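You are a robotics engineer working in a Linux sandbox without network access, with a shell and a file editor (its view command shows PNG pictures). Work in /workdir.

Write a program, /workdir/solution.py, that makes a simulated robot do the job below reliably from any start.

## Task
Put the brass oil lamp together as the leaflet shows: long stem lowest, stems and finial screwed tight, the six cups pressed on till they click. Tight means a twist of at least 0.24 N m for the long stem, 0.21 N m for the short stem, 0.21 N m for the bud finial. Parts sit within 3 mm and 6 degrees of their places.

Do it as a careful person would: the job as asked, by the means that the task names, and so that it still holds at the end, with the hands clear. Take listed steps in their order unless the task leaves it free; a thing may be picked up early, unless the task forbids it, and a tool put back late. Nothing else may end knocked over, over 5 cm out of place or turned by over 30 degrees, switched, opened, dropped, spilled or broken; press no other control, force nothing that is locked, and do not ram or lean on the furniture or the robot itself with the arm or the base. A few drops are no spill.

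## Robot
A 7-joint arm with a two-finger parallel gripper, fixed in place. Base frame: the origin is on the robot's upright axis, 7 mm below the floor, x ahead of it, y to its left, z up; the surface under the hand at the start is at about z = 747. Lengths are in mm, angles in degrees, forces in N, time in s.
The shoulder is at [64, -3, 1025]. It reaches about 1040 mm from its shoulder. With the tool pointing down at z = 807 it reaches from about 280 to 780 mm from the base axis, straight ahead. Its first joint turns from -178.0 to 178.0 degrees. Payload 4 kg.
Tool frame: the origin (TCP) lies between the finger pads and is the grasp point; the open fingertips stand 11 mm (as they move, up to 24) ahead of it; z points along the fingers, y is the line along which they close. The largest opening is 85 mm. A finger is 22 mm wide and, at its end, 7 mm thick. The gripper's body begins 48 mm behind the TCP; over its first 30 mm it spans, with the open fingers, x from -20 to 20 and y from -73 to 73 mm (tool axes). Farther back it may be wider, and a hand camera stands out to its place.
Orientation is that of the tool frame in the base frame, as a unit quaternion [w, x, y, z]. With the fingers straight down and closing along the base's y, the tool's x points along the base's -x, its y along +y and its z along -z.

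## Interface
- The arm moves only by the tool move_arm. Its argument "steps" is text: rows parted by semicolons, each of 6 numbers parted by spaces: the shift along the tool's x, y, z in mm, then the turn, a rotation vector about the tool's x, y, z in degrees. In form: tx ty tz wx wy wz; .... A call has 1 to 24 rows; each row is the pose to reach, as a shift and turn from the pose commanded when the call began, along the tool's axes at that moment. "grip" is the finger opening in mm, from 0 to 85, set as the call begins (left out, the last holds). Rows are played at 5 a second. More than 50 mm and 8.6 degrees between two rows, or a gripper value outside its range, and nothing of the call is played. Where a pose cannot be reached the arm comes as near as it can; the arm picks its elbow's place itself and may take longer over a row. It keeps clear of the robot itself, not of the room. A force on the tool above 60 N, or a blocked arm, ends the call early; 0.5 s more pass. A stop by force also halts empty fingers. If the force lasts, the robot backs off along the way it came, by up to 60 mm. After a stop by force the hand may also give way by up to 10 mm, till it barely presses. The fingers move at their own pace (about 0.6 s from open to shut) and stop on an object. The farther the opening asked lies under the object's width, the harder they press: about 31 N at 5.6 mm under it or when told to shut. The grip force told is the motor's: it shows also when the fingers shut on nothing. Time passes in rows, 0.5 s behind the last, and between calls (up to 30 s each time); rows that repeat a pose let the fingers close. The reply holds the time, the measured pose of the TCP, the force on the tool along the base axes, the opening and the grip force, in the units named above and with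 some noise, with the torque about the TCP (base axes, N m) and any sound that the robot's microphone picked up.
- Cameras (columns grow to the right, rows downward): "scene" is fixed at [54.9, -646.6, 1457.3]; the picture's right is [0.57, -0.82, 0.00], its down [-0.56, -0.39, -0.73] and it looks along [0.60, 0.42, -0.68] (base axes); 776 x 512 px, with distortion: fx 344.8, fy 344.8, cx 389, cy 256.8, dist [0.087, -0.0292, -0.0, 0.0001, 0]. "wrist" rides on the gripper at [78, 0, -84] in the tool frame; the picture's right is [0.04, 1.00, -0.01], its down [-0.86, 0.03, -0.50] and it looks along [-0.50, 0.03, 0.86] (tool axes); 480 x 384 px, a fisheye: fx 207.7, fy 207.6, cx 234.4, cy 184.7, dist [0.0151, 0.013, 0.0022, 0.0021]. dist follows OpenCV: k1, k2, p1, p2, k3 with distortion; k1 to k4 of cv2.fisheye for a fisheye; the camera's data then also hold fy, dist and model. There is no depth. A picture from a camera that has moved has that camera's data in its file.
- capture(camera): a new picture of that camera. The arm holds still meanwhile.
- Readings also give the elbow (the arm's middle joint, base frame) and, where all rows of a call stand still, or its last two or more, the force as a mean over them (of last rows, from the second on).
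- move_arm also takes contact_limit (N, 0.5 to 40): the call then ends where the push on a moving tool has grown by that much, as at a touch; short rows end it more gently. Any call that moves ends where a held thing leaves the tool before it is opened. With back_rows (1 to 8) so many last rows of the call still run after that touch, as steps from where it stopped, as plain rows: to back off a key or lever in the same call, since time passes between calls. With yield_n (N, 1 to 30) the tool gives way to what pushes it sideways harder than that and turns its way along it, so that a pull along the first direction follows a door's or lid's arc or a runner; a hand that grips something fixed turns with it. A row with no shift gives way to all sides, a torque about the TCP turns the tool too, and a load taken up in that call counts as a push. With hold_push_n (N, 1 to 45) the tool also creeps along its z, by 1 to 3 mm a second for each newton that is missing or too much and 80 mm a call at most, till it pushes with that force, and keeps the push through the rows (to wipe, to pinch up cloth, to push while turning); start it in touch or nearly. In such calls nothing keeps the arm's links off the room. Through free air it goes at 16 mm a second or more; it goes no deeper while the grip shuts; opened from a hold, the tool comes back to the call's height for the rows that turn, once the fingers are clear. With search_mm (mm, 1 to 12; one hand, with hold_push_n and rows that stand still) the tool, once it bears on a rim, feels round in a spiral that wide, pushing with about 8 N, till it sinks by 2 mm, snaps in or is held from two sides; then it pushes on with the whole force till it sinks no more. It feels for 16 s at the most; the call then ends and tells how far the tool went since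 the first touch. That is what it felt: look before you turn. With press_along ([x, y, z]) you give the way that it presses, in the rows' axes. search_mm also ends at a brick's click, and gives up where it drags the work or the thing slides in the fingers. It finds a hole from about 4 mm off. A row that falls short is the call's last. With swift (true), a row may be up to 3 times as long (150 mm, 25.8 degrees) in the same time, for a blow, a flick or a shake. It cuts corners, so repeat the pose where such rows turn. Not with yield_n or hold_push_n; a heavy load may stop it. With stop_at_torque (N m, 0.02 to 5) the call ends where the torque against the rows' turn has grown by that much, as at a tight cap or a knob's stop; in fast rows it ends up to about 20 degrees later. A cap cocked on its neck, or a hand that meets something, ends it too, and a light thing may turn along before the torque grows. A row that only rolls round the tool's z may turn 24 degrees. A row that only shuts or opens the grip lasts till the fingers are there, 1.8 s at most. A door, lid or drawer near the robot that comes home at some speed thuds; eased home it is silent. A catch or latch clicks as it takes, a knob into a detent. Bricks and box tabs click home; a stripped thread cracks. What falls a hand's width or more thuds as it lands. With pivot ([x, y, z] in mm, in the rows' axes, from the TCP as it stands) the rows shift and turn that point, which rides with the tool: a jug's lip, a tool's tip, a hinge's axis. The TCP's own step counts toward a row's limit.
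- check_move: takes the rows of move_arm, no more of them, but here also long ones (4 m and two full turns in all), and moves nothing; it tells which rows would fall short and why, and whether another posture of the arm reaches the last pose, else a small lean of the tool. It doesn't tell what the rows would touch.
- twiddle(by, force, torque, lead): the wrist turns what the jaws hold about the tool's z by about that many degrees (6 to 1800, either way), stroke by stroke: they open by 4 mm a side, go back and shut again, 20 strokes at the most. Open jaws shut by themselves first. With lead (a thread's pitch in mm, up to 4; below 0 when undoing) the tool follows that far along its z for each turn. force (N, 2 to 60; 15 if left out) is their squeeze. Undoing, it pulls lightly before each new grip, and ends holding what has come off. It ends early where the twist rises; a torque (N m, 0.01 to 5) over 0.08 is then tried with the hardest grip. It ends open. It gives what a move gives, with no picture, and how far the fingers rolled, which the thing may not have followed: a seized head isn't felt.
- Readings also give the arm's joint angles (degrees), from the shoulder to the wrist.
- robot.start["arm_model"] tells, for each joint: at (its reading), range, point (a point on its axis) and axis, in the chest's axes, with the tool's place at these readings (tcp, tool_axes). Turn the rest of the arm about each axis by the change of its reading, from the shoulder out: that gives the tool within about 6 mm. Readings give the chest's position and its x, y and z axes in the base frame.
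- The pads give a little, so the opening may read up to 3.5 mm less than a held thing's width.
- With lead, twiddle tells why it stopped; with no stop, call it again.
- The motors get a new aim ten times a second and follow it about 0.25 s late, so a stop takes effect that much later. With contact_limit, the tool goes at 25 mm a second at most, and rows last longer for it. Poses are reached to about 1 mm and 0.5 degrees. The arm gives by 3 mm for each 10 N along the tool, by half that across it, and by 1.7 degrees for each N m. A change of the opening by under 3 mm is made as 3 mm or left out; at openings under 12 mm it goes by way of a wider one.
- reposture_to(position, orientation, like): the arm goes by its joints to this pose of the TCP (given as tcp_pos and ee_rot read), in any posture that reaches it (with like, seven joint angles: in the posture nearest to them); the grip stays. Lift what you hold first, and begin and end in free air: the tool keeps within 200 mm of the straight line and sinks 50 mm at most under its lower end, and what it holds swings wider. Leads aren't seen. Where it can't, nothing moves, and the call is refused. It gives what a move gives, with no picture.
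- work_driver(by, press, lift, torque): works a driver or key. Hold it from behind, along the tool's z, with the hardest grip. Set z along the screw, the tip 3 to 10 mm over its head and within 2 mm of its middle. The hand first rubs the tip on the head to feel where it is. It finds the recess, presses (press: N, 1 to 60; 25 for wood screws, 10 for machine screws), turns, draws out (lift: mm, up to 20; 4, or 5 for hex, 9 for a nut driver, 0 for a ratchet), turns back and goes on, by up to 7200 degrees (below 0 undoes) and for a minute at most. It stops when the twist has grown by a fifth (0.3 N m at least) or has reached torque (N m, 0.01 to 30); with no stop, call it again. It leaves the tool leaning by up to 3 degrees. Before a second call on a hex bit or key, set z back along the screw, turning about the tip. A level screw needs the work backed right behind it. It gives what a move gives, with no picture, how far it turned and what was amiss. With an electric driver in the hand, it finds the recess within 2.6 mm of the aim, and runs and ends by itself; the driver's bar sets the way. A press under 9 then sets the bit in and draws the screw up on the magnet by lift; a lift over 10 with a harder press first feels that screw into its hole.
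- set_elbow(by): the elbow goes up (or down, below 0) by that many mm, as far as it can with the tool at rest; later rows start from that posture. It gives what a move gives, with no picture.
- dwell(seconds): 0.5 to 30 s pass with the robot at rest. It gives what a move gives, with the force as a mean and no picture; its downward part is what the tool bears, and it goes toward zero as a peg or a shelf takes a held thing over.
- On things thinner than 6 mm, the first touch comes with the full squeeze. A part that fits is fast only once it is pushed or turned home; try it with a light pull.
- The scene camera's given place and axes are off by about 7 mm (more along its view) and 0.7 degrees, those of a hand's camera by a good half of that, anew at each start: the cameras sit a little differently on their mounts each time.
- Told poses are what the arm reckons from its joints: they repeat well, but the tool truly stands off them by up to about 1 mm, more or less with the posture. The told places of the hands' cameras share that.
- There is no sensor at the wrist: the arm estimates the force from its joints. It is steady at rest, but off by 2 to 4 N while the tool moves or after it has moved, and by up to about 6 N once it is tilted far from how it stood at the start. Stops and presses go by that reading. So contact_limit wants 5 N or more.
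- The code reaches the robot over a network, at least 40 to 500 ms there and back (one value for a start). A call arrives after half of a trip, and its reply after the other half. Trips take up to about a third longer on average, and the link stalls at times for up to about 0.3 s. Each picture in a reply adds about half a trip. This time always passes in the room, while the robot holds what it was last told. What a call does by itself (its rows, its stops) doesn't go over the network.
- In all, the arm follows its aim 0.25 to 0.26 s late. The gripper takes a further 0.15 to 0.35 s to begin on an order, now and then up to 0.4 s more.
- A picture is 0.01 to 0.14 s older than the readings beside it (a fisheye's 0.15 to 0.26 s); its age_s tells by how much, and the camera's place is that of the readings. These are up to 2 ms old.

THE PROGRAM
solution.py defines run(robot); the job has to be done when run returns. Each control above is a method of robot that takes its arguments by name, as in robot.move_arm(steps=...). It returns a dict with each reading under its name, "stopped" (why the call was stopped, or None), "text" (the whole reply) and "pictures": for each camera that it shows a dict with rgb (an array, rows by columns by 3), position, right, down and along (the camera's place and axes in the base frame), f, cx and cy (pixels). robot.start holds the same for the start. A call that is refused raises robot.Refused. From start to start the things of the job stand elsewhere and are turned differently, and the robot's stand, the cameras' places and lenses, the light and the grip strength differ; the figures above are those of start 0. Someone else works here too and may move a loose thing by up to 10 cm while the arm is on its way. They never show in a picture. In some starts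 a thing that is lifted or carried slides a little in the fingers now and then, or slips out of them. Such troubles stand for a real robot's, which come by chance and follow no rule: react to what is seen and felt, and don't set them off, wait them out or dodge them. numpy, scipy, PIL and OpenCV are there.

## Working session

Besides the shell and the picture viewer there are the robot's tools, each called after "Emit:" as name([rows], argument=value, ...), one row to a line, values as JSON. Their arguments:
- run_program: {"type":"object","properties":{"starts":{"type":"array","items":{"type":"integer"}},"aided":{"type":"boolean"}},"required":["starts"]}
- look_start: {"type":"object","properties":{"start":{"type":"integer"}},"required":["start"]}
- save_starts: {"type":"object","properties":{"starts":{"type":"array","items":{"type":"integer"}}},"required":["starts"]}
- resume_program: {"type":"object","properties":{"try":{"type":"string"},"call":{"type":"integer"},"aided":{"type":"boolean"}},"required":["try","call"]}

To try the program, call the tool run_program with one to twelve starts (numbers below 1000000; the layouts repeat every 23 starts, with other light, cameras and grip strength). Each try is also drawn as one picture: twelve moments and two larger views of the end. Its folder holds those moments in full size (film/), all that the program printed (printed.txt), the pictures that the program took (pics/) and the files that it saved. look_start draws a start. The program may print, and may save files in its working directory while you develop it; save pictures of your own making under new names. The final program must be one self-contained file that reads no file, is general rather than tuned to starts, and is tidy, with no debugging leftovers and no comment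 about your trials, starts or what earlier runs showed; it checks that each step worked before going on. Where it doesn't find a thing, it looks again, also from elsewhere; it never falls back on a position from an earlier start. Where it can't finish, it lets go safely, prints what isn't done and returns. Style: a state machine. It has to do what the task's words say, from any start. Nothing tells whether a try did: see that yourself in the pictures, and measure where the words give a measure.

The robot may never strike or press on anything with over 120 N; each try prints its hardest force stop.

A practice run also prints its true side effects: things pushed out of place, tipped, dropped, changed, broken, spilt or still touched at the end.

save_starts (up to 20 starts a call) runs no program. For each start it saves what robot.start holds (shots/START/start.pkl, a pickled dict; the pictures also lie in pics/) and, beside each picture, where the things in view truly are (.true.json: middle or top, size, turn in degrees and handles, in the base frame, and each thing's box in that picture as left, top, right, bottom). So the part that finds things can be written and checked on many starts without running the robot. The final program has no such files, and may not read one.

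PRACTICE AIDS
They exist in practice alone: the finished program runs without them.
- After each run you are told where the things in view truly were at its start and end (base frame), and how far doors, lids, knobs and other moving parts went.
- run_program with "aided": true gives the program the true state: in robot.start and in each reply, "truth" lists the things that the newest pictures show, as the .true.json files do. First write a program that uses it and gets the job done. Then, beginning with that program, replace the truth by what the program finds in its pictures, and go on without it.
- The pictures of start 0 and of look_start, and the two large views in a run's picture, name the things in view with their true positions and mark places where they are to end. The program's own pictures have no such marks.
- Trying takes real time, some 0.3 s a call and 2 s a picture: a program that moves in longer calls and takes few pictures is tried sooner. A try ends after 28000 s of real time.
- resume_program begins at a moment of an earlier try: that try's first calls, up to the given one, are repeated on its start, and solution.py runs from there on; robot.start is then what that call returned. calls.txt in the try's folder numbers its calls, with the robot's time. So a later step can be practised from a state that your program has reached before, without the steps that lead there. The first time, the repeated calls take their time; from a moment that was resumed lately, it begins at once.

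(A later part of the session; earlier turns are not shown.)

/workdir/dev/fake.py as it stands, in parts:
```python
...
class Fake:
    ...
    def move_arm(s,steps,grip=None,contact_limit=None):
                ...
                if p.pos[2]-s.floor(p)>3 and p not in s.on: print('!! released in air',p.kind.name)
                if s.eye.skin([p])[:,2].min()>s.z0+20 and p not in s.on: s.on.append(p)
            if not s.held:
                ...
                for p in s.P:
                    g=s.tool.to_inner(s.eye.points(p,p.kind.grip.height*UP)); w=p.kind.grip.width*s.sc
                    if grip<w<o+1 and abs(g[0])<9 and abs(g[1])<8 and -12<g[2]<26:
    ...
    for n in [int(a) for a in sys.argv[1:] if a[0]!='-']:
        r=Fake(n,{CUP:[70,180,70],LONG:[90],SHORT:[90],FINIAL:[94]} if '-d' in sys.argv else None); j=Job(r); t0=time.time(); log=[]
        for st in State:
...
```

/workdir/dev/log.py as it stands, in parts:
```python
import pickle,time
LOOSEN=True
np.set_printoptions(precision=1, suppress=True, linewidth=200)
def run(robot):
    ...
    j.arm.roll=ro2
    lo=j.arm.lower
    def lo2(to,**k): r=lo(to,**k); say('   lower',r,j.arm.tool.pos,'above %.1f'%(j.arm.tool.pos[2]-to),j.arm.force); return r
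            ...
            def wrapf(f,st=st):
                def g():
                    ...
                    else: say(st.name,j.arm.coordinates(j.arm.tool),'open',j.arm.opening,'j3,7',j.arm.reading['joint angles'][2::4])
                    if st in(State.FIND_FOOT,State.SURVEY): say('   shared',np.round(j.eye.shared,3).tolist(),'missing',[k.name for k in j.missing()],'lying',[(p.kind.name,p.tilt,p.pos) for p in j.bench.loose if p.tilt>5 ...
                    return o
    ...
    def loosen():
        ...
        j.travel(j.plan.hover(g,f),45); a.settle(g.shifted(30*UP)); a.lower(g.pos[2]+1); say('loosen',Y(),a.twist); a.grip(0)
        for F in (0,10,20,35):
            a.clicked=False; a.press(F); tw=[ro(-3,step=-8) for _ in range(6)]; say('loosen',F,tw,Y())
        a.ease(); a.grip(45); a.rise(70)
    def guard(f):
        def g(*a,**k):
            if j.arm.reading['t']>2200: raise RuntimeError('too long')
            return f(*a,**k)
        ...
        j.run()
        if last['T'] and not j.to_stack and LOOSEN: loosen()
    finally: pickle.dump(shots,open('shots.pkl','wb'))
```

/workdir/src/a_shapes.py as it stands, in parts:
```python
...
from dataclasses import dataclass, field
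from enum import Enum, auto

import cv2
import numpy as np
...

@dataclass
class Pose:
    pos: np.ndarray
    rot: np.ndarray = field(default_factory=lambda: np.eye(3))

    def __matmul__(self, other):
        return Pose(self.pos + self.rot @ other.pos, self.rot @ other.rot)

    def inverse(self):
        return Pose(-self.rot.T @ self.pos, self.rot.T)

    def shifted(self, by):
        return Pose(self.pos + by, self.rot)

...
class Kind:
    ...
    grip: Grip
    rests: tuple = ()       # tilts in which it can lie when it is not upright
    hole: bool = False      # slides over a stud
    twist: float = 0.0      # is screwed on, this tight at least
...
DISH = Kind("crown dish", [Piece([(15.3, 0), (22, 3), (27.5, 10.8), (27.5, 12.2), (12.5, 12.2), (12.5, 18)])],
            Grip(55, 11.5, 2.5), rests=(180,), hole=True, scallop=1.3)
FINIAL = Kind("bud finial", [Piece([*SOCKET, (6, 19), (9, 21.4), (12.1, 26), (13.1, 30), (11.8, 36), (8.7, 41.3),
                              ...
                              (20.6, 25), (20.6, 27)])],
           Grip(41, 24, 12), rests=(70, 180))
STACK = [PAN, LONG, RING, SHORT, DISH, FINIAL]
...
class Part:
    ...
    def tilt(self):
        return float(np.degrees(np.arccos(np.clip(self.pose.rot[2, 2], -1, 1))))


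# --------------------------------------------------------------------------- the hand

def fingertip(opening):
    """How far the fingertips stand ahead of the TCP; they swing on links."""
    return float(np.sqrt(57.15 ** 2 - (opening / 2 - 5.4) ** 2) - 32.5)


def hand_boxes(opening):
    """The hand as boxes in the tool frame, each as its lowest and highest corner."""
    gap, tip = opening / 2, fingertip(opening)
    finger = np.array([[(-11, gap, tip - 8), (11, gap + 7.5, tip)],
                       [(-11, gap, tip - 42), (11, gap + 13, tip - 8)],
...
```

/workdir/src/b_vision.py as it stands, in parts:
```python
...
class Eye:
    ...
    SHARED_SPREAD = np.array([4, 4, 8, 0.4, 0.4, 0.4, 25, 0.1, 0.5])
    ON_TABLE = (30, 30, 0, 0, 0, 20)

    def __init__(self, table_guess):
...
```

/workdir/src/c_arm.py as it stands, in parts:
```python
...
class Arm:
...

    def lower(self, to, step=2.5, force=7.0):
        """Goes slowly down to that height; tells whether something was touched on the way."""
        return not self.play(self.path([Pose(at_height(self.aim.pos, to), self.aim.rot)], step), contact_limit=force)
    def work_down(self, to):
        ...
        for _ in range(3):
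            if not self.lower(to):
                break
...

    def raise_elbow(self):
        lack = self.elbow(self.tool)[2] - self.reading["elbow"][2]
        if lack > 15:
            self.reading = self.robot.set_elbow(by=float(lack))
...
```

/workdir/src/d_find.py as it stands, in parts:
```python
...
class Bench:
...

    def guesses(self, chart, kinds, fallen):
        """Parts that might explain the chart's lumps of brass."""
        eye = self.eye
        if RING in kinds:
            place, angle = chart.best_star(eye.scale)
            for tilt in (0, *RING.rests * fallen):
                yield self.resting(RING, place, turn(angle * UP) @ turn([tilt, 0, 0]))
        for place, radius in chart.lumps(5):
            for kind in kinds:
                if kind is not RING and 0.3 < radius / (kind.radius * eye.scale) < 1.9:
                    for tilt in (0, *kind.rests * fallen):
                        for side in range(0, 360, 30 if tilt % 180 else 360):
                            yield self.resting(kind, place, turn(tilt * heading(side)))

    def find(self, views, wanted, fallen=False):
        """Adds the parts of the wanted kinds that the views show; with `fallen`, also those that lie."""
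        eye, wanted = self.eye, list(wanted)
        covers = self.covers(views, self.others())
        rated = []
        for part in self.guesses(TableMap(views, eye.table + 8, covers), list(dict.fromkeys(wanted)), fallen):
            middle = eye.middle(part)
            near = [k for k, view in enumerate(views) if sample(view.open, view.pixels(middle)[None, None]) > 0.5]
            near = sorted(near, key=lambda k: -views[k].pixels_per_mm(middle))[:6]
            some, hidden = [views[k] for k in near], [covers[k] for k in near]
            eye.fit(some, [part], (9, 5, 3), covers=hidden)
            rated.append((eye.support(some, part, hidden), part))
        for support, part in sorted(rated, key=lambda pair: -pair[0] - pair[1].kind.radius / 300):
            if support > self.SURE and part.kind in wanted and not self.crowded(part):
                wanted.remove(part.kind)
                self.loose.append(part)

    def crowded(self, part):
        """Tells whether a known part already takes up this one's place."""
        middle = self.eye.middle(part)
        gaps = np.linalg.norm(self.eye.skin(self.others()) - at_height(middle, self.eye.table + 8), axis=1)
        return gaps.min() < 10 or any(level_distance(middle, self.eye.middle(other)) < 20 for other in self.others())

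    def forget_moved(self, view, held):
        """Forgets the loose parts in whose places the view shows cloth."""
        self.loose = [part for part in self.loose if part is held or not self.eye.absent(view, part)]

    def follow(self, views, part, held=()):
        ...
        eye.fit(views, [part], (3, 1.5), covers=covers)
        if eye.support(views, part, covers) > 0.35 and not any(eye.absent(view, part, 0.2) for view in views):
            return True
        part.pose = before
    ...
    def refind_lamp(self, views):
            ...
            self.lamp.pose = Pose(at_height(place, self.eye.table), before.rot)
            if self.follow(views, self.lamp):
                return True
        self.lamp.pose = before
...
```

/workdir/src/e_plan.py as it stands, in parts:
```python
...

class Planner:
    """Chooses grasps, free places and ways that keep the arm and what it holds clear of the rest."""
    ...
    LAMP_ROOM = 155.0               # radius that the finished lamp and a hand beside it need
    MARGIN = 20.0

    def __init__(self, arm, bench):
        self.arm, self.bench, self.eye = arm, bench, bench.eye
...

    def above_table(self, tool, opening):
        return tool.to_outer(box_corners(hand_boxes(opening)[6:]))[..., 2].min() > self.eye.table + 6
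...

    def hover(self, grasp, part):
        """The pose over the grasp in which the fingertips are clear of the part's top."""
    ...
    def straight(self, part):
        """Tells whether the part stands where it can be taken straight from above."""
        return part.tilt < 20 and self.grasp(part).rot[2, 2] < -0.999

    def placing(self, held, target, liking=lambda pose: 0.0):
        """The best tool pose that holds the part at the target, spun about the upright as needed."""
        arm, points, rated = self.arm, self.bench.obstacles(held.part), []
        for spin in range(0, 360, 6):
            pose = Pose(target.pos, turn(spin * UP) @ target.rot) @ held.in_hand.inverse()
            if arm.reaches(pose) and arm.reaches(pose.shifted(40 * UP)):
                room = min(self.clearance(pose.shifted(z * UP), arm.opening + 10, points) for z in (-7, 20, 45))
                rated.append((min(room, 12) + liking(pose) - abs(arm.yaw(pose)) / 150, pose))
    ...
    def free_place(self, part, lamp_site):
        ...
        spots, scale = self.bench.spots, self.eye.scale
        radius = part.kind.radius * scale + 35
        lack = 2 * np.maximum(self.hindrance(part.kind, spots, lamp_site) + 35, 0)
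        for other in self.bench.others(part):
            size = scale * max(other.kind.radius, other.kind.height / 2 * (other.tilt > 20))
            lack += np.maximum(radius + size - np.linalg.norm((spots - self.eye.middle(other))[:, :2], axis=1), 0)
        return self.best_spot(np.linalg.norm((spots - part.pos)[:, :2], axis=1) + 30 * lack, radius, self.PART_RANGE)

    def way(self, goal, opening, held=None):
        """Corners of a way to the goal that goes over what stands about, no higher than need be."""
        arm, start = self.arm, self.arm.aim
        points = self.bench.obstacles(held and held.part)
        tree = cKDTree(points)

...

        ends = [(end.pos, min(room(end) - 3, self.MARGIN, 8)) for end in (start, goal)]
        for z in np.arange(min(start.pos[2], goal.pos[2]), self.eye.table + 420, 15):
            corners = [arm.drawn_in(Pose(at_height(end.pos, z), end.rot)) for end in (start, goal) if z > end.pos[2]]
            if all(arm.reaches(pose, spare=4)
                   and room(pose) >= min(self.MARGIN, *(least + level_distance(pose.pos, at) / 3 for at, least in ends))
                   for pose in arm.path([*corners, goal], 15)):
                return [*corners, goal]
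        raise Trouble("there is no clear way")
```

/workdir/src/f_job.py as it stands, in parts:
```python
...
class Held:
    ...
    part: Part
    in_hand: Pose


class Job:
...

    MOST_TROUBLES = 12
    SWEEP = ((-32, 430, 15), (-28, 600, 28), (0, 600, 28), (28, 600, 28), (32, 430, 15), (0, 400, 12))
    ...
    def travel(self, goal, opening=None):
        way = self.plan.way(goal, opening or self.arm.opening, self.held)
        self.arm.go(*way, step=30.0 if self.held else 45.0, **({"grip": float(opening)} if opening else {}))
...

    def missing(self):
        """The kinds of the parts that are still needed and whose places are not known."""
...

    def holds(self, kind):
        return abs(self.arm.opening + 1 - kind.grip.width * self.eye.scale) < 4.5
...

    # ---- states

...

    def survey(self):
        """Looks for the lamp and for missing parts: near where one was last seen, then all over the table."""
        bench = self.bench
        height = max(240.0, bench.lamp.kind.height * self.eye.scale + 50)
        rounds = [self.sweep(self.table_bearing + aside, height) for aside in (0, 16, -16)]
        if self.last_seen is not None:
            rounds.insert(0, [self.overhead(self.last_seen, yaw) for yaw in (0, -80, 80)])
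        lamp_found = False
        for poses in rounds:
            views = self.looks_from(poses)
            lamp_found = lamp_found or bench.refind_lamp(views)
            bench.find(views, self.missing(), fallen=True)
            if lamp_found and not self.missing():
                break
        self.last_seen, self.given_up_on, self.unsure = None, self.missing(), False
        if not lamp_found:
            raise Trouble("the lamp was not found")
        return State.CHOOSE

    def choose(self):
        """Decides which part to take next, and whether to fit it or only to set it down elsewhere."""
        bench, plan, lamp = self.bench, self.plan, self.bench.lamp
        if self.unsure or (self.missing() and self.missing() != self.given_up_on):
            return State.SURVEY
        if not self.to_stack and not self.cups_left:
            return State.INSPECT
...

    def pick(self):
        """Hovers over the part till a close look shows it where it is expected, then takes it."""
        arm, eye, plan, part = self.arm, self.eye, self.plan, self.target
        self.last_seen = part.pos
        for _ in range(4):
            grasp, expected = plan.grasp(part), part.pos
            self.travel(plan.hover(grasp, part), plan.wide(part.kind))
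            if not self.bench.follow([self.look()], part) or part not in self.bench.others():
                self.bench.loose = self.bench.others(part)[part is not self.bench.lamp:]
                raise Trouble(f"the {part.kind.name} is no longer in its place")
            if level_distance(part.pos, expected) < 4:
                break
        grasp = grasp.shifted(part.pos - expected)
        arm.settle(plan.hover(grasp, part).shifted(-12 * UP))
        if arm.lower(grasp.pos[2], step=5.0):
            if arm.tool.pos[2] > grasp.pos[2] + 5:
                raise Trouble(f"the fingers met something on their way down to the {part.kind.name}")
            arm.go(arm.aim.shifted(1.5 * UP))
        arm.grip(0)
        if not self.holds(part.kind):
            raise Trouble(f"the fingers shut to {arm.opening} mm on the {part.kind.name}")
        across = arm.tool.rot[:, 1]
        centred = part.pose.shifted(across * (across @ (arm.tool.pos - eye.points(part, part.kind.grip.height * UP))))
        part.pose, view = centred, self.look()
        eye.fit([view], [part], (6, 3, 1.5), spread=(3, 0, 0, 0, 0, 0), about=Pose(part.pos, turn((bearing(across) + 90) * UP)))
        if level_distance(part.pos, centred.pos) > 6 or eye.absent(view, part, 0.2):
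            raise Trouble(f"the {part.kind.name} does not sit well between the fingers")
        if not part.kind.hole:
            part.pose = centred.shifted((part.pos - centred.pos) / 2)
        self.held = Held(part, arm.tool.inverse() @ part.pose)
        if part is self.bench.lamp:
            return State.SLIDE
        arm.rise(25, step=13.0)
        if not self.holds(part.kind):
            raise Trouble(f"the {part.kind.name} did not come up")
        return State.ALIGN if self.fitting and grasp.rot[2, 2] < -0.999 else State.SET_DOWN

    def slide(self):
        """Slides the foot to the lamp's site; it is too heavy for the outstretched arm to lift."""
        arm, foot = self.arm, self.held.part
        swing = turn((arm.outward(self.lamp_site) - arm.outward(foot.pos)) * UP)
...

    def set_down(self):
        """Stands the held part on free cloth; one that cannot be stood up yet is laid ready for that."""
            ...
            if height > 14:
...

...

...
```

```bash
cd /workdir && cp -r src /tmp/src_028 && python3 - <<'E'
import re
def sub(path, pairs):
    s=open(path).read()
    for a,b in pairs:
        assert s.count(a)==1,(path,a,s.count(a))
        s=s.replace(a,b)
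    open(path,'w').write(s)
open('dev/ed.py','w').write('''def sub(path, *pairs):
    path='/workdir/'+path; s=open(path).read()
    for a,b in pairs:
        if isinstance(a,tuple):
            assert s.count(a[0])==1,(path,a,s.count(a[0])); i=s.index(a[0]); k=s.index(a[1],i+1); s=s[:i]+b+s[k:]
        else:
            assert s.count(a)==1,(path,a,s.count(a)); s=s.replace(a,b)
    open(path,'w').write(s)
''')
exec(open('dev/ed.py').read())
sub('src/a_shapes.py',
("    rests: tuple = ()       # tilts in which it can lie when it is not upright\n",
 "    upturned_grip: Grip = None\n    rests: tuple = ()       # tilts in which it can lie when it is not upright\n"),
("Grip(55, 11.5, 2.5), rests=(180,)","Grip(55, 11.5, 2.5), Grip(55, 11.5, 19, 19), rests=(180,)"),
("Grip(41, 24, 12), rests=(70, 180))","Grip(41, 24, 12), Grip(24, 1, 10.5, 10.5), rests=(63, 180))"),
("""        return float(np.degrees(np.arccos(np.clip(self.pose.rot[2, 2], -1, 1))))
""","""        return float(np.degrees(np.arccos(np.clip(self.pose.rot[2, 2], -1, 1))))

    @property
    def lying(self):
        return 45 < self.tilt < 135

    @property
    def upturned(self):
        return self.tilt >= 135

    @property
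    def grip(self):
        return self.kind.upturned_grip if self.upturned else self.kind.grip
"""))
sub('src/e_plan.py',
("class Planner:",'''@dataclass
class Grasp:
    pose: Pose
    width: float        # of the part between the pads
    rest: np.ndarray    # how the part is turned when it is set down from this grasp
    rough: bool         # the part may swing round as the fingers shut

    @property
    def opening(self):
        return min(self.width + 15, 85.0)


class Planner:'''),
("    MARGIN = 20.0\n","    MARGIN = 20.0\n    BACK_LEAN = -42.0               # the farthest that the hand leans with its camera toward the table\n"),
(("    def above_table","    def hover"),'''    def headroom(self, tool, opening):
        """How high the gripper's body and the camera are over the table."""
        return tool.to_outer(box_corners(hand_boxes(opening)[6:]))[..., 2].min() - self.eye.table

    @staticmethod
    def reach_round(point, width, bite, room, rot):
        """The pose with that point between the pads, in by `bite` unless the fingers would sink over `room` below it."""
        slope, steepness = abs(rot[2, 0]), -rot[2, 2]
        aside = np.clip(6 - (room - 11 * slope) / steepness, 0, 6)
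        bite = min(bite, (room - (11 - aside) * slope) / steepness)
        return Pose(point + rot @ [aside, 0, bite - fingertip(width)], rot)

    def grasps(self, part):
        """The ways to take the part, each with how well it is liked."""
        eye, grip, axis = self.eye, part.grip, part.pose.rot[:, 2]
        if grip is None:
            raise Trouble(f"the {part.kind.name} lies upside down and offers no grip")
        point, width = eye.points(part, grip.height * UP), grip.width * eye.scale
        bite, room = abs(grip.height - np.array([grip.fingertips, grip.floor])) * eye.scale
        yaws, upright = self.arm.outward(point) + np.arange(-180, 180, 15), np.eye(3)
        if part.upturned:
            for yaw, lean in product(yaws, (0, 20, 40, 50)):
                pose = self.reach_round(point, width, bite, room, tool_turn(yaw, lean))
                yield lean / 3, Grasp(pose, width, tool_turn(yaw, self.BACK_LEAN) @ pose.rot.T @ part.pose.rot, False)
        elif part.lying:
            for side, lean in product((0, 180), (0, 15, 30, 40, 50, 55)):
                pose = self.reach_round(point, width, bite, point[2] - eye.table - 2.5,
                                        tool_turn(bearing(-axis) + side, lean))
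                if side == 0 and lean - part.tilt > self.BACK_LEAN:
                    yield -abs(lean - 0.55 * part.tilt) / 3, Grasp(pose, width, upright, False)
                else:
                    yield -12 - lean / 10, Grasp(pose, width, part.pose.rot, False)
            middle = eye.middle(part)
            for yaw, lean in product(yaws, (0, 20, 35, 50)):
                across = (eye.skin([part]) - middle) @ heading(yaw + 90)
                point, width = middle + (across.min() + across.max()) / 2 * heading(yaw + 90), np.ptp(across)
                pose = self.reach_round(point, min(width, 85), 20, middle[2] - eye.table - 2.5, tool_turn(yaw, lean))
                skew = abs(wrap(yaw - bearing(axis), 90))
                yield -18 - lean / 10 - skew / 8, Grasp(pose, width, part.pose.rot, True)
        else:
            slant = Pose(point, turn(turn_onto(UP, axis)))
            for yaw, lean in product(yaws[3:-2], (0, 12, 20, 25, 30, 35, 40, 45, 50, 55)):
                pose = slant @ self.reach_round(np.zeros(3), width, bite, room, tool_turn(yaw, lean))
                yield -lean / 3 - 4 * (lean > 0), Grasp(pose, width, upright, False)

    def grasp(self, part):
        """The best way to take the part: straight from above where there is reach and room for that."""
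        arm, points, best, best_rating = self.arm, self.bench.obstacles(part), None, -np.inf
        for liking, grasp in sorted(self.grasps(part), key=lambda pair: -pair[0]):
            pose, lean = grasp.pose, np.linalg.norm(turn_onto(-UP, grasp.pose.rot[:, 2]))
            if (liking + 12 > best_rating and arm.reaches(pose) and arm.reaches(self.hover(pose, part))
                    and self.headroom(pose, grasp.opening) > 6):
                room = min(self.clearance(pose.shifted(z * UP), grasp.opening, points) for z in (0, 20, 40, 60))
                strain = 6 * (not arm.reaches(pose, spare=14 + 0.6 * lean)) + abs(arm.yaw(pose)) / 60
                rating = min(room, 12) + 6 * min(room - 3, 0) + liking - strain
                if rating > best_rating:
                    best, best_rating = grasp, rating
        if best is None:
            raise Trouble(f"the {part.kind.name} is out of reach")
        return best

'''),
("return part.tilt < 20 and self.grasp(part).rot[2, 2] < -0.999","return part.tilt < 1 and self.grasp(part).pose.rot[2, 2] < -0.999"),
("if arm.reaches(pose) and arm.reaches(pose.shifted(40 * UP)):","if arm.reaches(pose) and arm.reaches(pose.shifted(40 * UP)) and self.headroom(pose, arm.opening) > 4:"),
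("if all(arm.reaches(pose, spare=4)\n","if all(arm.reaches(pose, spare=4) and self.headroom(pose, opening) > 8\n"),
)
sub('src/a_shapes.py',("from enum import Enum, auto\n","from enum import Enum, auto\nfrom itertools import product\n"))
E
bash dev/mk.sh; cat > dev/t_g.py <<'E'
exec(open('/workdir/dev/ld.py').read())
S=load('028_start50'); s=S[80]; eye,b,v=scene(s)
class R: start=pickle.load(open('/workdir/shots/4/start.pkl','rb'))
arm=Arm(R); P=Planner(arm,b); b.loose=[]
out=arm.outward(b.lamp.pos)
home=Pose(at_height(b.lamp.pos-100*heading(out),eye.table+330),tool_turn(out))
for kind,tilt in ((CUP,63),(CUP,180),(CUP,0),(SHORT,90)):
  for r in (100,125,150):
    row=[]
    for side in (180,130,90,45,0):
        for ax in (0,45,90,180) if 0<tilt<180 else (0,):
            p=b.resting(kind,b.lamp.pos+(r+20*(kind is SHORT and ax!=90))*heading(out+side),turn(tilt*heading(out+side+ax+90))); b.loose=[p]
            g=P.grasp(p); pts=b.obstacles(p); room=min(P.clearance(g.pose.shifted(z*UP),g.opening,pts) for z in (0,20,40,60))
            arm.aim=home; arm.reading['joint angles'][6]=0
            try: P.way(P.hover(g.pose,p),g.opening); w=' '
            except Trouble: w='X'
            row.append('%s%3.0f%s'%('R' if g.rough else 'U' if g.rest[2,2]>.99 else 'L',min(room,99),w))
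        row.append('|')
    print(kind.name[:5],tilt,r,''.join(row))
E
python3 dev/t_g.py
```

```text
oil c 63 100 R  3XU 10XR  3XR  7 |U 22 U  1 R 21 L 16 |U 21 U 11 R 12XL 14X|R  7XU  9XR  3XR  3X|R -5XR -5XU-10XR -9X|
oil c 63 125 R 13 U 21 U  4XR 13 |U 18 U 17 U  4 L 25 |U 22 U 21 R 38 L 26 |R 20XU 16 R 17XR 16X|R  5XR  3XU  4XR  3X|
oil c 63 150 L 23 U 40 U 11XR 13 |U 35 U 35 U  5XL 22 |U 25 U 23 U 12 L 27 |L 20 U 36 U  7XR 12 |L 14 L 19 U  8XR 17X|
oil c 180 100 L 14X|L 24 |L 20 |L 12X|L -7X|
oil c 180 125 L 25 |L 41 |L 15 |L 15X|L  2X|
oil c 180 150 L 49 |L 59 |L 23 |L 23 |L 12X|
oil c 0 100 U  3 |U 17 |U 14 |U  4X|U -7X|
oil c 0 125 U  5 |U  8 |U 11 |U 18X|U  2X|
oil c 0 150 U 14 |U 12 |U 19 |U 14 |U 13 |
short 90 100 R 11 U 23 R  5XR  9 |U 40 L 10 R 24 L 29 |U 38 U 24 R 14 L 36 |R 12XU 23XR  8XR 16X|R  1XR  0XR -4XR  2X|
short 90 125 L  9 U 46 U  9XL  7 |U 64 L 21 R 13 L 24 |U 63 U 46 R 34 L 13 |L  8 U 46 R 19XL  6 |R  7XL  6XU  9XR 14 |
short 90 150 L 34 L 25 U 13 L 32 |U 88 L 25 L 11 L 31 |U 88 U 70 U 12 L 27 |L 31 L 22 U  9XL 29 |L 25 L 25 U 13XL 23 |
```

```bash
cd /workdir && python3 - <<'E'
exec(open('dev/ed.py').read())
sub('src/e_plan.py',
("                if rating > best_rating:\n","                if rating > best_rating and room > -8:\n"),
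(("        arm, points, rated = self.arm, self.bench.obstacles(held.part), []","            if arm.reaches(pose) and"),
'''        arm, points, rated = self.arm, self.bench.obstacles(held.part), []
        middle = self.eye.middle(Part(held.part.kind, target))
        for spin in range(0, 360, 6):
            pose = Pose(middle, turn(spin * UP)) @ target.shifted(-middle) @ held.in_hand.inverse()
'''),
("        radius = part.kind.radius * scale + 35\n","        radius = part.spread * scale + 35\n"),
(("            size = scale * max(other.kind.radius","        return self.best_spot(np"),
'''            gaps = np.linalg.norm((spots - self.eye.middle(other))[:, :2], axis=1) - other.spread * scale
            lack += np.maximum(radius - gaps, 0)
'''),
(("        for z in np.arange(min(start.pos[2]",'        raise Trouble("there is no clear way")'),
'''        for offsets in ((0, 0), (0, 60), (60, 0), (0, 120), (120, 0), (90, 90)):
            first, last = (end.shifted(offset * heading(bearing(end.pos - self.bench.lamp.pos)))
                           for end, offset in zip((start, goal), offsets))
            for z in np.arange(min(start.pos[2], goal.pos[2]), self.eye.table + 420, 15):
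                raised = [arm.drawn_in(Pose(at_height(end.pos, z), end.rot)) for end in (first, last) if z > end.pos[2]]
                corners = [first] * (offsets[0] > 0) + raised + [last] * (offsets[1] > 0) + [goal]
                if all(map(clear, arm.path(corners, 15))):
                    return corners
'''),
("        ends = [(end.pos, min(room(end) - 3, self.MARGIN, 8)) for end in (start, goal)]\n",
'''        def clear(pose):
            margin = min(self.MARGIN, *(least + level_distance(pose.pos, end) / 3 for end, least in ends))
            return arm.reaches(pose, spare=4) and self.headroom(pose, opening) > 8 and room(pose) >= margin

        ends = [(end.pos, min(room(end) - 3, 8)) for end in (start, goal)]
'''),
('''goes over what stands about, no higher than need be."""''','''goes over what stands about, no higher than need be.

        An end that lies under the lamp's branches is left or reached from the side.
        """'''),
)
sub('src/a_shapes.py',
('''        return self.kind.upturned_grip if self.upturned else self.kind.grip
''','''        return self.kind.upturned_grip if self.upturned else self.kind.grip

    @property
    def spread(self):
        """The radius of cloth that it takes up."""
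        return max(self.kind.radius, self.kind.height / 2 * self.lying)
'''))
sub('src/c_arm.py',
('''    def lower(self, to, step=2.5, force=7.0):
        """Goes slowly down to''','''    def creep(self, to, step=2.5, force=7.0):
        """Goes slowly to'''),
("if not self.lower(to)","if not self.creep(to)"),
('''    def raise_elbow(self):''','''    def raise_elbow(self, slack):'''),
("if lack > 15:","if lack > slack:"),
)
sub('src/b_vision.py',("    ON_TABLE = (30, 30, 0, 0, 0, 20)\n","    ON_TABLE, PROPPED = (30, 30, 0, 0, 0, 20), (30, 30, 15, 15, 15, 20)\n"))
sub('src/d_find.py',
(("    def guesses","    def forget_moved"),'''    def guesses(self, chart, kinds, fallen):
        """Parts that might explain the chart's lumps of brass. A flat part that fell may be propped on another."""
        for kind in kinds:
            if kind is RING:
                places = [chart.best_star(self.eye.scale)]
            else:
                places = [(place, 0) for place, radius in chart.lumps(5) if 0.3 < radius / kind.radius / self.eye.scale < 1.9]
            tilts = [0, *kind.rests, *[18] * kind.hole] if fallen else [0]
            for (place, spin), tilt in product(places, tilts):
                for side in range(0, 360, 360 if tilt % 180 == 0 else 90 if kind.hole else 30):
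                    yield self.resting(kind, place, turn(tilt * heading(side)) @ turn(spin * UP))

    def find(self, views, wanted, fallen=False):
        """Adds the parts of the wanted kinds that the views show; with `fallen`, also those that do not stand."""
        eye, wanted = self.eye, list(wanted)
        covers = self.covers(views, self.others())
        rated = []
        for part in self.guesses(TableMap(views, eye.table + 8, covers), dict.fromkeys(wanted), fallen):
            middle, propped = eye.middle(part), 1 < part.tilt < 45
            near = [k for k, view in enumerate(views) if sample(view.open, view.pixels(middle)[None, None]) > 0.5]
            near = sorted(near, key=lambda k: -views[k].pixels_per_mm(middle))[:6]
            some, hidden = [views[k] for k in near], [covers[k] for k in near]
            eye.fit(some, [part], (9, 5, 3), covers=hidden)
            if propped:
                eye.fit(some, [part], (9, 5, 3, 2), eye.PROPPED, covers=hidden)
            support = eye.support(some, part, hidden)
            if support > self.SURE and (not propped or (part.pos[2] > eye.table + 3 and part.tilt < 45)):
                rated.append((support + part.kind.radius / 300 - 0.05 * propped, part))
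        for _, part in sorted(rated, key=lambda pair: -pair[0]):
            if part.kind in wanted and not self.crowded(part):
                wanted.remove(part.kind)
                self.loose.append(part)

    def crowded(self, part):
        """Tells whether a known part already takes up this one's place."""
        def core(part):
            return at_height(self.eye.middle(part), 8 + (part.pos[2] if part.tilt < 45 else self.eye.table))

        return (np.linalg.norm(self.eye.skin(self.others()) - core(part), axis=1).min() < 10
                or any(np.linalg.norm(core(other) - core(part)) < 20 for other in self.others()))

    def forget(self, part):
        self.loose = [other for other in self.loose if other is not part]

'''),
("        if eye.support(views, part, covers) > 0.35 and not any(eye.absent(view, part, 0.2) for view in views):\n",
 "        shares = eye.supports(views, part, covers)\n        if np.mean(shares or 1) > 0.35 and not any(eye.absent(view, part, 0.2) for view in views):\n"),
("            if self.follow(views, self.lamp):\n","            if self.follow(views, self.lamp) and self.eye.supports(views, self.lamp):\n"),
)
sub('src/f_job.py',
("    in_hand: Pose\n","    in_hand: Pose\n    grasp: Grasp\n"),
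("MOST_TROUBLES = 12","MOST_TROUBLES = 20"),
("        way = self.plan.way(goal","        self.arm.raise_elbow(slack=70)\n        way = self.plan.way(goal"),
(("    def holds(self, kind)","    # ---- states"),'''    def holds(self, grasp):
        return abs(self.arm.opening + 1 - grasp.width) < 4.5

    def carries(self):
        return self.held is not None and self.held.part is not self.bench.lamp and self.holds(self.held.grasp)

    def release(self):
        """Opens the fingers and lifts them clear of the part."""
        self.arm.grip(self.arm.opening + 11)
        self.held = None
        self.arm.rise(max(self.plan.hover(self.arm.aim, self.target).pos[2] - self.arm.aim.pos[2], 10))

    def lose(self, part):
        """Gives up the part's place, so that it is looked for near the hand."""
        self.bench.forget(part)
        self.last_seen, self.unsure = self.arm.tool.pos, True

'''),
(("    def survey","    def choose"),'''    def survey(self):
        """Looks for the lamp and for missing parts: near where one was lost, all over the table, round the lamp."""
        bench, lamp_found = self.bench, False
        height = max(240.0, bench.lamp.kind.height * self.eye.scale + 50)
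        rounds = [self.sweep(self.table_bearing + aside, height) for aside in (0, 16, -16)]
        rounds.insert(1, self.round_about(bench.lamp.pos, 110))
        if self.last_seen is not None:
            rounds.insert(0, self.round_about(self.last_seen, 45))
        for poses in rounds:
            views = self.looks_from(poses)
            lamp_found = lamp_found or bench.refind_lamp(views)
            if self.last_seen is not None:
                for part in bench.loose:
                    if level_distance(part.pos, self.last_seen) < 150 and not bench.follow(views, part):
                        bench.forget(part)
                self.last_seen = None
            bench.find(views, self.missing(), fallen=True)
            if lamp_found and not self.missing():
                break
        self.given_up_on, self.unsure = self.missing(), False
        if not lamp_found:
            raise Trouble("the lamp was not found")
        return State.CHOOSE

'''),
("    def missing(self)",'''    def round_about(self, place, radius):
        """Poses from which the camera looks down on that place from four sides."""
        out = self.arm.outward(place)
        return [self.overhead(place + (radius + 60 * (side == 180)) * heading(out + side), yaw)
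                for side, yaw in ((-90, -50), (0, 0), (90, 50), (180, 0))]

    def missing(self)'''),
(("    def pick(self)","    def slide"),'''    def pick(self):
        """Hovers over the part till a close look shows it where it is expected, then takes it."""
        arm, eye, plan, part = self.arm, self.eye, self.plan, self.target
        for _ in range(4):
            grasp, expected = plan.grasp(part), eye.skin([part])
            self.travel(plan.hover(grasp.pose, part), grasp.opening)
            if not self.bench.follow([self.look()], part) or part not in self.bench.others():
                raise Trouble(f"the {part.kind.name} is no longer in its place")
            shifts = eye.skin([part]) - expected
            if np.linalg.norm(shifts, axis=1).max() < 4:
                break
        pose = grasp.pose.shifted(shifts.mean(0))
        arm.settle(plan.hover(pose, part).shifted(-12 * UP))
        if arm.creep(pose.pos[2], step=5.0):
            if arm.tool.pos[2] > pose.pos[2] + 5:
                raise Trouble(f"the fingers met something on their way down to the {part.kind.name}")
            arm.go(arm.aim.shifted(1.5 * UP))
        arm.grip(0)
        if grasp.rough:
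            grasp.width = max(arm.opening, 10)
        if not self.holds(grasp):
            raise Trouble(f"the fingers shut to {arm.opening} mm on the {part.kind.name}")
        if not grasp.rough:
            self.measure_hold(part)
        self.held = Held(part, arm.tool.inverse() @ part.pose, grasp)
        if part is self.bench.lamp:
            return State.SLIDE
        arm.rise(25, step=13.0)
        if not grasp.rough and not self.holds(grasp):
            raise Trouble(f"the {part.kind.name} did not come up")
        return State.ALIGN if self.fitting and pose.rot[2, 2] < -0.999 else State.SET_DOWN

    def measure_hold(self, part):
        """Finds where the fingers have pushed the part as they shut."""
        eye, tool = self.eye, self.arm.tool
        across = tool.rot[:, 1]
        centred = part.pose.shifted(across * (across @ (tool.pos - eye.points(part, part.grip.height * UP))))
        part.pose, view = centred, self.look()
        eye.fit([view], [part], (6, 3, 1.5), (3, 0, 0, 0, 0, 0), Pose(part.pos, turn((bearing(across) + 90) * UP)))
        if level_distance(part.pos, centred.pos) > 6 or eye.absent(view, part, 0.2):
            raise Trouble(f"the {part.kind.name} does not sit well between the fingers")
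        if not part.kind.hole:
            part.pose = centred.shifted((part.pos - centred.pos) / 2)

'''),
(("    def set_down","    def align"),'''    def set_down(self):
        """Stands the held part on free cloth; one that cannot be stood up yet is laid with its bottom outward."""
        arm, plan, held, part = self.arm, self.plan, self.held, self.held.part
        part.pose = arm.aim @ held.in_hand
        place = plan.free_place(part, self.lamp_site)
        target, outward = self.bench.resting(part.kind, place, held.grasp.rest), heading(arm.outward(place))
        for height in (35, 14):
            goal = plan.placing(held, target.pose, lambda pose: -20 * (pose @ held.in_hand).rot[:, 2] @ outward)
            self.travel(goal.shifted(height * UP))
            if height > 14 and not held.grasp.rough:
                self.check_hold(self.look())
        if not arm.creep(goal.pos[2] - 14):
            raise Trouble(f"the {part.kind.name} did not touch the table")
        part.pose = goal @ held.in_hand
        self.release()
        if target.tilt > 1:
            self.lose(part)
        return State.CHOOSE

'''),
("            self.last_seen = lamp.pos\n",""),
("if not self.holds(kind) or","if not self.carries() or"),
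("arm.lower(over","arm.creep(over"),
("        self.bench.loose = [other for other in self.bench.loose if other is not part]\n","        self.bench.forget(part)\n"),
("self.arm.raise_elbow()","self.arm.raise_elbow(slack=15)"),
(("        self.unsure = True\n        arm.ease()","    def withdraw"),'''        self.unsure = True
        arm.ease()
        if self.carries() and not arm.is_held_down():
            arm.creep(arm.aim.pos[2] + 35, step=5.0, force=12.0)
            return State.SET_DOWN
        if self.target:
            self.lose(self.target)
            self.release()
        return State.SURVEY

'''),
)
s=open('dev/log.py').read().replace('arm.lower','arm.creep').replace('a.lower','a.creep')
open('dev/log.py','w').write(s)
s=open('dev/fake.py').read()
s=s.replace("s.eye.points(p,p.kind.grip.height*UP)); w=p.kind.grip.width*s.sc","s.eye.points(p,p.grip.height*UP)); w=p.grip.width*s.sc")
s=s.replace("{CUP:[70,180,70],LONG:[90],SHORT:[90],FINIAL:[94]}","{CUP:[63,180,63],LONG:[90],SHORT:[90],FINIAL:[94],DISH:[180],PAN:[15],RING:[12]}")
s=s.replace("                if s.eye.skin([p])[:,2].min()>s.z0+20","                if p.lying and not p.kind.twist: p.pose=Bench(s.eye).resting(p.kind,s.eye.middle(p),turn(63*(p.kind is CUP)*heading(bearing(p.pose.rot[:,2])+90))).pose\n                if s.eye.skin([p])[:,2].min()>s.z0+20")
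open('dev/fake.py','w').write(s)
E
bash dev/mk.sh; cd dev; (OMP_NUM_THREADS=1 timeout 550 python3 fake.py -d 8 3 > /tmp/f1 2>&1 &  OMP_NUM_THREADS=1 timeout 550 python3 fake.py -d 2 20 > /tmp/f2 2>&1; wait); cat /tmp/f1 /tmp/f2 | cut -c1-160 | uniq -c | tail -70
```

```text
      1 ALIGN: the held thing left the tool
      1 The long stem took a twist of 0.50 N m.
      1 ALIGN: the held thing left the tool
      1 The short stem took a twist of 0.50 N m.
      1 ALIGN: the held thing left the tool
      1 loop
      1 ALIGN: the held thing left the tool
      1 The long stem took a twist of 0.50 N m.
      2 ALIGN: the held thing left the tool
      1 The short stem took a twist of 0.50 N m.
      1 ALIGN: the held thing left the tool
     16 INSERT: the crown dish did not meet the lamp
      1 Not done: the crown dish is not on; the bud finial is not on; 6 of the cups are not on
      1 2 t 1635 calls 647 pics 245 cpu 111 on 5 setdowns 25 surveys 21 room 2.2 branch ring hand 426 site [439.8 339.8 746. ]
      1 ALIGN: the held thing left the tool
      1 The long stem took a twist of 0.50 N m.
      1 SET_DOWN: the held thing left the tool
      1 ALIGN: the held thing left the tool
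      1 The short stem took a twist of 0.50 N m.
      1 ALIGN: the held thing left the tool
     16 INSERT: the crown dish did not meet the lamp
      1 Not done: the crown dish is not on; the bud finial is not on; 6 of the cups are not on
      1 20 t 1676 calls 651 pics 249 cpu 106 on 5 setdowns 25 surveys 22 room 1.9 branch ring hand 379 site [ 539.9 -200.   735.1]
```

```bash
cd /workdir && python3 - <<'E'
exec(open('dev/ed.py').read())
sub('dev/log.py',
("LOOSEN=True\n","LOOSEN=False; OVER=False; DROP=0.0; LIMIT=2200\n"),
("['t']>2200","['t']>LIMIT"),
("        for F in (0,10,20,35):\n","""        if OVER:
            a.clicked=False; a.press(16); ro(-45,step=-8)
            for F,n in ((16,28),(26,14),(38,14)):
                a.ease(); a.grip(40); a.go(Pose(a.aim.pos,tool_turn(a.outward(f.pos)+30))); say('over base',[ro(2) for _ in range(5)]); a.grip(0); a.press(F,give=2)
                for _ in range(n): t=ro(3); say('over',F,t,round(a.force[2]),round(a.tool.pos[2],1),Y())
        for F in (0,10,20,35)*LOOSEN:
"""),
("and not j.to_stack and LOOSEN:","and not j.to_stack and (LOOSEN or OVER):"),
("    try:\n        j.run()\n","""    rng=np.random.default_rng(int(abs(robot.start['tcp_pos'][0]*1000+robot.start['tcp_pos'][1]*10))); st8={}
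    pl3=j.arm.play
    def pl4(poses,**k):
        h=j.held
        if h is None or h.part is j.bench.lamp or k or last['s'] not in('PICK','ALIGN','SET_DOWN'): return pl3(poses,**k)
        if st8.get('h') is not h:
            st8.update(h=h,left=rng.uniform(20,170) if rng.random()<DROP*(1 if h.part.tilt<1 else .2) else 1e9)
        at=j.arm.aim.pos
        for i,p in enumerate(poses):
            st8['left']-=np.linalg.norm(p.pos-at); at=p.pos
            if st8['left']<0:
                pl3(poses[:i+1]); a=j.arm; q=a.aim
                if not h.part.kind.radius>40:
                    w=rng.uniform(0,7.5)*heading(rng.uniform(0,360)); qs=[Pose(q.pos,turn(n*w)@q.rot) for n in (1,2,3)]
                    if j.plan.headroom(qs[-1],60)>10 and a.reaches(qs[-1]) and j.plan.clearance(qs[-1],60,j.bench.obstacles(h.part))>5: pl3(qs)
                pl3([a.aim]*3,grip=min(85.,a.opening+14)); j.held=None; a.go(q); j.held=h; pl3([a.aim],grip=0.)
                say('DROPPED',h.part.kind.name,'from',round(q.pos[2]-j.eye.table)); raise Trouble('test drop')
        return pl3(poses,**k)
    if DROP: j.arm.play=pl4; j.MOST_TROUBLES=45
    if OVER: j.cups_left=0
    try:
        j.run()
"""),
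("[(p.kind.name,p.tilt,p.pos) for p in j.bench.loose if p.tilt>5],'site',j.lamp_site)","[(p.kind.name,round(p.tilt),j.eye.middle(p)) for p in j.bench.loose if p.tilt>1],'truly',[(t['name'],t['tilt'],t['centre']) for t in last['T'] or [] if t['tilt']>2 and t['name']!='leaflet'],'#%d'%len(shots))"),
("say('   shared',np.round(j.eye.shared,3).tolist(),'missing'","say('   missing'"),
)
s=open('dev/log.py').read().replace("    if OVER: j.cups_left=0\n","""    if OVER:
        ch0=j.choose; j.choose=lambda: ch0() if j.to_stack else State.WITHDRAW
""")
open('dev/log.py','w').write(s)
E
cat > dev/sol.sh <<'E'
#!/bin/bash
cd /workdir; bash dev/mk.sh; cat dev/lib.py dev/log.py > solution.py; echo "$1" >> solution.py; python3 -c "import ast;ast.parse(open('solution.py').read())"
E
bash dev/sol.sh "OVER=True"
```

```text
(no output)
```

Emit:
run_program(starts=[33,55], aided=true)

```text
start 33: the program crashed; ended at 786 s after 267 calls; force stops 0; side effects: none; picture: runs/029_start33/film.png
truly, at the start (base frame, mm): lamp foot middle [510.0, 370.0, 778.0], turned -74.0 degrees; drip pan middle [610.0, 629.0, 752.0], turned -79.0 degrees; branch ring middle [470.0, 568.0, 752.0], turned -81.0 degrees; crown dish middle [404.0, 88.0, 752.0], turned -85.0 degrees; long stem middle [401.0, 683.0, 789.0], turned -96.0 degrees; short stem middle [593.0, 775.0, 781.0], turned -87.0 degrees; bud finial middle [743.0, 167.0, 772.0], turned -71.0 degrees; oil cup middle [398.0, 249.0, 757.0], turned -78.0 degrees; oil cup middle [511.0, 178.0, 757.0], turned -73.0 degrees; oil cup middle [561.0, 256.0, 757.0], turned -106.0 degrees; oil cup middle [655.0, 238.0, 757.0], turned -58.0 degrees; oil cup middle [545.0, 118.0, 757.0], turned -93.0 degrees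; oil cup middle [533.0, 34.0, 757.0], turned -100.0 degrees
truly, at the end (base frame, mm): lamp foot middle [373.0, 416.0, 778.0], turned -81.0 degrees; drip pan middle [373.0, 416.0, 793.0], turned -74.0 degrees; branch ring middle [373.0, 417.0, 876.0], turned -89.0 degrees; crown dish middle [373.0, 416.0, 942.0], turned -60.0 degrees; long stem middle [373.0, 416.0, 849.0], turned 68.0 degrees; short stem middle [373.0, 416.0, 924.0], turned 48.0 degrees; bud finial middle [373.0, 416.0, 981.0], turned 177.0 degrees; oil cup middle [398.0, 249.0, 757.0], turned -78.0 degrees; oil cup middle [511.0, 178.0, 757.0], turned -73.0 degrees; oil cup middle [561.0, 256.0, 757.0], turned -106.0 degrees; oil cup middle [655.0, 238.0, 757.0], turned -58.0 degrees; oil cup middle [545.0, 118.0, 757.0], turned -93.0 degrees; oil cup middle [533.0, 34.0, 757.0], turned -100.0 degrees
The long stem took a twist of 0.53 N m.
The short stem took a twist of 0.52 N m.
The bud finial took a twist of 0.47 N m.
Not done: 6 of the cups are not on
Traceback (most recent call last):
  File "solution.py", line 1691, in run
    if last['T'] and not j.to_stack and (LOOSEN or OVER): loosen()
                                                          ~~~~~~^^
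  File "solution.py", line 1652, in loosen
    f=Part(FINIAL,Pose(j.eye.top(lamp)-FINIAL.height*j.eye.scale*UP)); g=j.plan.grasp_pose(f,a.outward(f.pos)-50,0)
                                                                         ^^^^^^^^^^^^^^^^^
AttributeError: 'Planner' object has no attribute 'grasp_pose'

start 55: the program crashed; ended at 819 s after 358 calls; force stops 0; side effects: none; picture: runs/029_start55/film.png
truly, at the start (base frame, mm): lamp foot middle [672.0, 200.0, 765.0], turned -74.0 degrees; drip pan middle [792.0, 392.0, 740.0], turned -77.0 degrees; branch ring middle [502.0, 344.0, 740.0], turned 37.0 degrees; crown dish middle [783.0, 9.0, 740.0], turned -102.0 degrees; long stem middle [699.0, -110.0, 776.0], turned -108.0 degrees; short stem middle [586.0, 492.0, 768.0], turned -91.0 degrees; bud finial middle [768.0, 527.0, 759.0], turned -67.0 degrees; oil cup middle [558.0, 66.0, 745.0], turned -100.0 degrees; oil cup middle [421.0, 48.0, 745.0], turned -66.0 degrees; oil cup middle [521.0, -9.0, 745.0], turned -111.0 degrees; oil cup middle [692.0, 58.0, 745.0], turned -74.0 degrees; oil cup middle [614.0, -9.0, 745.0], turned -74.0 degrees; oil cup middle [670.0, -6.0, 745.0], turned -80.0 degrees
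truly, at the end (base frame, mm): lamp foot middle [556.0, 171.0, 765.0], turned -76.0 degrees; drip pan middle [556.0, 171.0, 780.0], turned -83.0 degrees; branch ring middle [557.0, 171.0, 859.0], turned 7.0 degrees; crown dish middle [557.0, 171.0, 922.0], turned -101.0 degrees; long stem middle [556.0, 171.0, 833.0], turned -10.0 degrees; short stem middle [556.0, 171.0, 904.0], turned -65.0 degrees; bud finial middle [556.0, 171.0, 958.0], turned 146.0 degrees; oil cup middle [569.0, -70.0, 745.0], turned -116.0 degrees; oil cup middle [421.0, 48.0, 745.0], turned -66.0 degrees; oil cup middle [521.0, -9.0, 745.0], turned -111.0 degrees; oil cup middle [692.0, 58.0, 745.0], turned -74.0 degrees; oil cup middle [614.0, -9.0, 745.0], turned -74.0 degrees; oil cup middle [670.0, -6.0, 745.0], turned -80.0 degrees
SLIDE: stopped in row 12: the held thing left the tool; the commanded pose is now the measured one
The long stem took a twist of 0.62 N m.
The short stem took a twist of 0.48 N m.
The bud finial took a twist of 0.55 N m.
Not done: 6 of the cups are not on
Traceback (most recent call last):
  File "solution.py", line 1691, in run
    if last['T'] and not j.to_stack and (LOOSEN or OVER): loosen()
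                                                          ~~~~~~^^
  File "solution.py", line 1652, in loosen
    f=Part(FINIAL,Pose(j.eye.top(lamp)-FINIAL.height*j.eye.scale*UP)); g=j.plan.grasp_pose(f,a.outward(f.pos)-50,0)
                                                                         ^^^^^^^^^^^^^^^^^
AttributeError: 'Planner' object has no attribute 'grasp_pose'
```

```bash
cd /workdir && python3 - <<'E'
exec(open('dev/ed.py').read())
sub('dev/log.py',("g=j.plan.grasp_pose(f,a.outward(f.pos)-50,0)","g=j.plan.reach_round(j.eye.points(f,24*UP),28,21,21,tool_turn(a.outward(f.pos)-50))"))
E
cat > dev/over.py <<'E'

def run(robot):
    a=Arm(robot); L=open('log.txt','w'); last={}
    def say(*x): print(*x,file=L,flush=True)
    def Y():
        T=last['T']=robot.capture(camera='wrist')['truth']; d={t['name']:t['yaw'] for t in T}; y=[d.get(n,np.nan) for n in('lamp foot','long stem','short stem','bud finial')]; return [y[0]]+[int(wrap(q)) for q in np.nan_to_num(np.diff(y))]
    say(Y()); t=[t for t in last['T'] if t['name']=='bud finial'][0]; c=np.array(t['centre'],float); say(t)
    if c[2]<930: return
    g=Planner.reach_round(c-4*UP,28,21,21,tool_turn(a.outward(c)-20)); ro=a.roll
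    a.go(g.shifted(70*UP),grip=45.); a.settle(g.shifted(30*UP)); a.creep(g.pos[2]+1); a.grip(0)
    a.press(16); ro(-45,step=-8)
    for F,n in ((16,28),(26,14),(38,14)):
        a.ease(); a.grip(40); a.settle(Pose(g.pos+UP,tool_turn(a.outward(c)+30))); say('over base',[ro(2) for _ in range(5)]); a.grip(0); a.press(F,give=2)
        for _ in range(n): t=ro(3); say('over',F,t,round(a.force[2]),round(a.tool.pos[2],1),Y(),[l for l in a.reading['text'].split('\n') if l.startswith('heard')] or '')
    a.ease(); a.grip(45); a.rise(70)
E
cat dev/lib.py dev/over.py > solution.py; tail -2 runs/029_start33/calls.txt | cut -c1-100; tail -2 runs/029_start55/calls.txt | cut -c1-100
```

```text
266 783.6 s capture
267 785.5 s move_arm
357 816.8 s capture
358 818.5 s move_arm
```

Emit:
resume_program(try="029_start33", call=267, aided=true)

```text
start 33: the program ran to its end; ended at 891 s after 164 calls; force stops 0; side effects: none; picture: runs/030_start33/film.png
truly, at the start (base frame, mm): lamp foot middle [510.0, 370.0, 778.0], turned -74.0 degrees; drip pan middle [610.0, 629.0, 752.0], turned -79.0 degrees; branch ring middle [470.0, 568.0, 752.0], turned -81.0 degrees; crown dish middle [404.0, 88.0, 752.0], turned -85.0 degrees; long stem middle [401.0, 683.0, 789.0], turned -96.0 degrees; short stem middle [593.0, 775.0, 781.0], turned -87.0 degrees; bud finial middle [743.0, 167.0, 772.0], turned -71.0 degrees; oil cup middle [398.0, 249.0, 757.0], turned -78.0 degrees; oil cup middle [511.0, 178.0, 757.0], turned -73.0 degrees; oil cup middle [561.0, 256.0, 757.0], turned -106.0 degrees; oil cup middle [655.0, 238.0, 757.0], turned -58.0 degrees; oil cup middle [545.0, 118.0, 757.0], turned -93.0 degrees; oil cup middle [533.0, 34.0, 757.0],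 turned -100.0 degrees
truly, at the end (base frame, mm): lamp foot middle [373.0, 416.0, 778.0], turned -81.0 degrees; drip pan middle [373.0, 416.0, 793.0], turned -74.0 degrees; branch ring middle [373.0, 417.0, 876.0], turned -98.0 degrees; crown dish middle [373.0, 416.0, 942.0], turned -79.0 degrees; long stem middle [373.0, 416.0, 849.0], turned 61.0 degrees; short stem middle [373.0, 416.0, 924.0], turned 32.0 degrees; bud finial middle [373.0, 416.0, 981.0], turned 153.0 degrees; oil cup middle [398.0, 249.0, 757.0], turned -78.0 degrees; oil cup middle [511.0, 178.0, 757.0], turned -73.0 degrees; oil cup middle [561.0, 256.0, 757.0], turned -106.0 degrees; oil cup middle [655.0, 238.0, 757.0], turned -58.0 degrees; oil cup middle [545.0, 118.0, 757.0], turned -93.0 degrees; oil cup middle [533.0, 34.0, 757.0], turned -100.0 degrees
```

Emit:
resume_program(try="029_start55", call=358, aided=true)

```text
start 55: the program ran to its end; ended at 924 s after 159 calls; force stops 0; side effects: none; picture: runs/031_start55/film.png
truly, at the start (base frame, mm): lamp foot middle [672.0, 200.0, 765.0], turned -74.0 degrees; drip pan middle [792.0, 392.0, 740.0], turned -77.0 degrees; branch ring middle [502.0, 344.0, 740.0], turned 37.0 degrees; crown dish middle [783.0, 9.0, 740.0], turned -102.0 degrees; long stem middle [699.0, -110.0, 776.0], turned -108.0 degrees; short stem middle [586.0, 492.0, 768.0], turned -91.0 degrees; bud finial middle [768.0, 527.0, 759.0], turned -67.0 degrees; oil cup middle [558.0, 66.0, 745.0], turned -100.0 degrees; oil cup middle [421.0, 48.0, 745.0], turned -66.0 degrees; oil cup middle [521.0, -9.0, 745.0], turned -111.0 degrees; oil cup middle [692.0, 58.0, 745.0], turned -74.0 degrees; oil cup middle [614.0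, -9.0, 745.0], turned -74.0 degrees; oil cup middle [670.0, -6.0, 745.0], turned -80.0 degrees
truly, at the end (base frame, mm): lamp foot middle [556.0, 171.0, 765.0], turned -77.0 degrees; drip pan middle [556.0, 171.0, 780.0], turned -84.0 degrees; branch ring middle [557.0, 171.0, 859.0], turned 2.0 degrees; crown dish middle [557.0, 170.0, 922.0], turned -114.0 degrees; long stem middle [556.0, 171.0, 833.0], turned -13.0 degrees; short stem middle [556.0, 171.0, 904.0], turned -75.0 degrees; bud finial middle [556.0, 171.0, 958.0], turned 130.0 degrees; oil cup middle [569.0, -70.0, 745.0], turned -116.0 degrees; oil cup middle [421.0, 48.0, 745.0], turned -66.0 degrees; oil cup middle [521.0, -9.0, 745.0], turned -111.0 degrees; oil cup middle [692.0, 58.0, 745.0], turned -74.0 degrees; oil cup middle [614.0, -9.0, 745.0], turned -74.0 degrees; oil cup middle [670.0, -6.0, 745.0], turned -80.0 degrees
```

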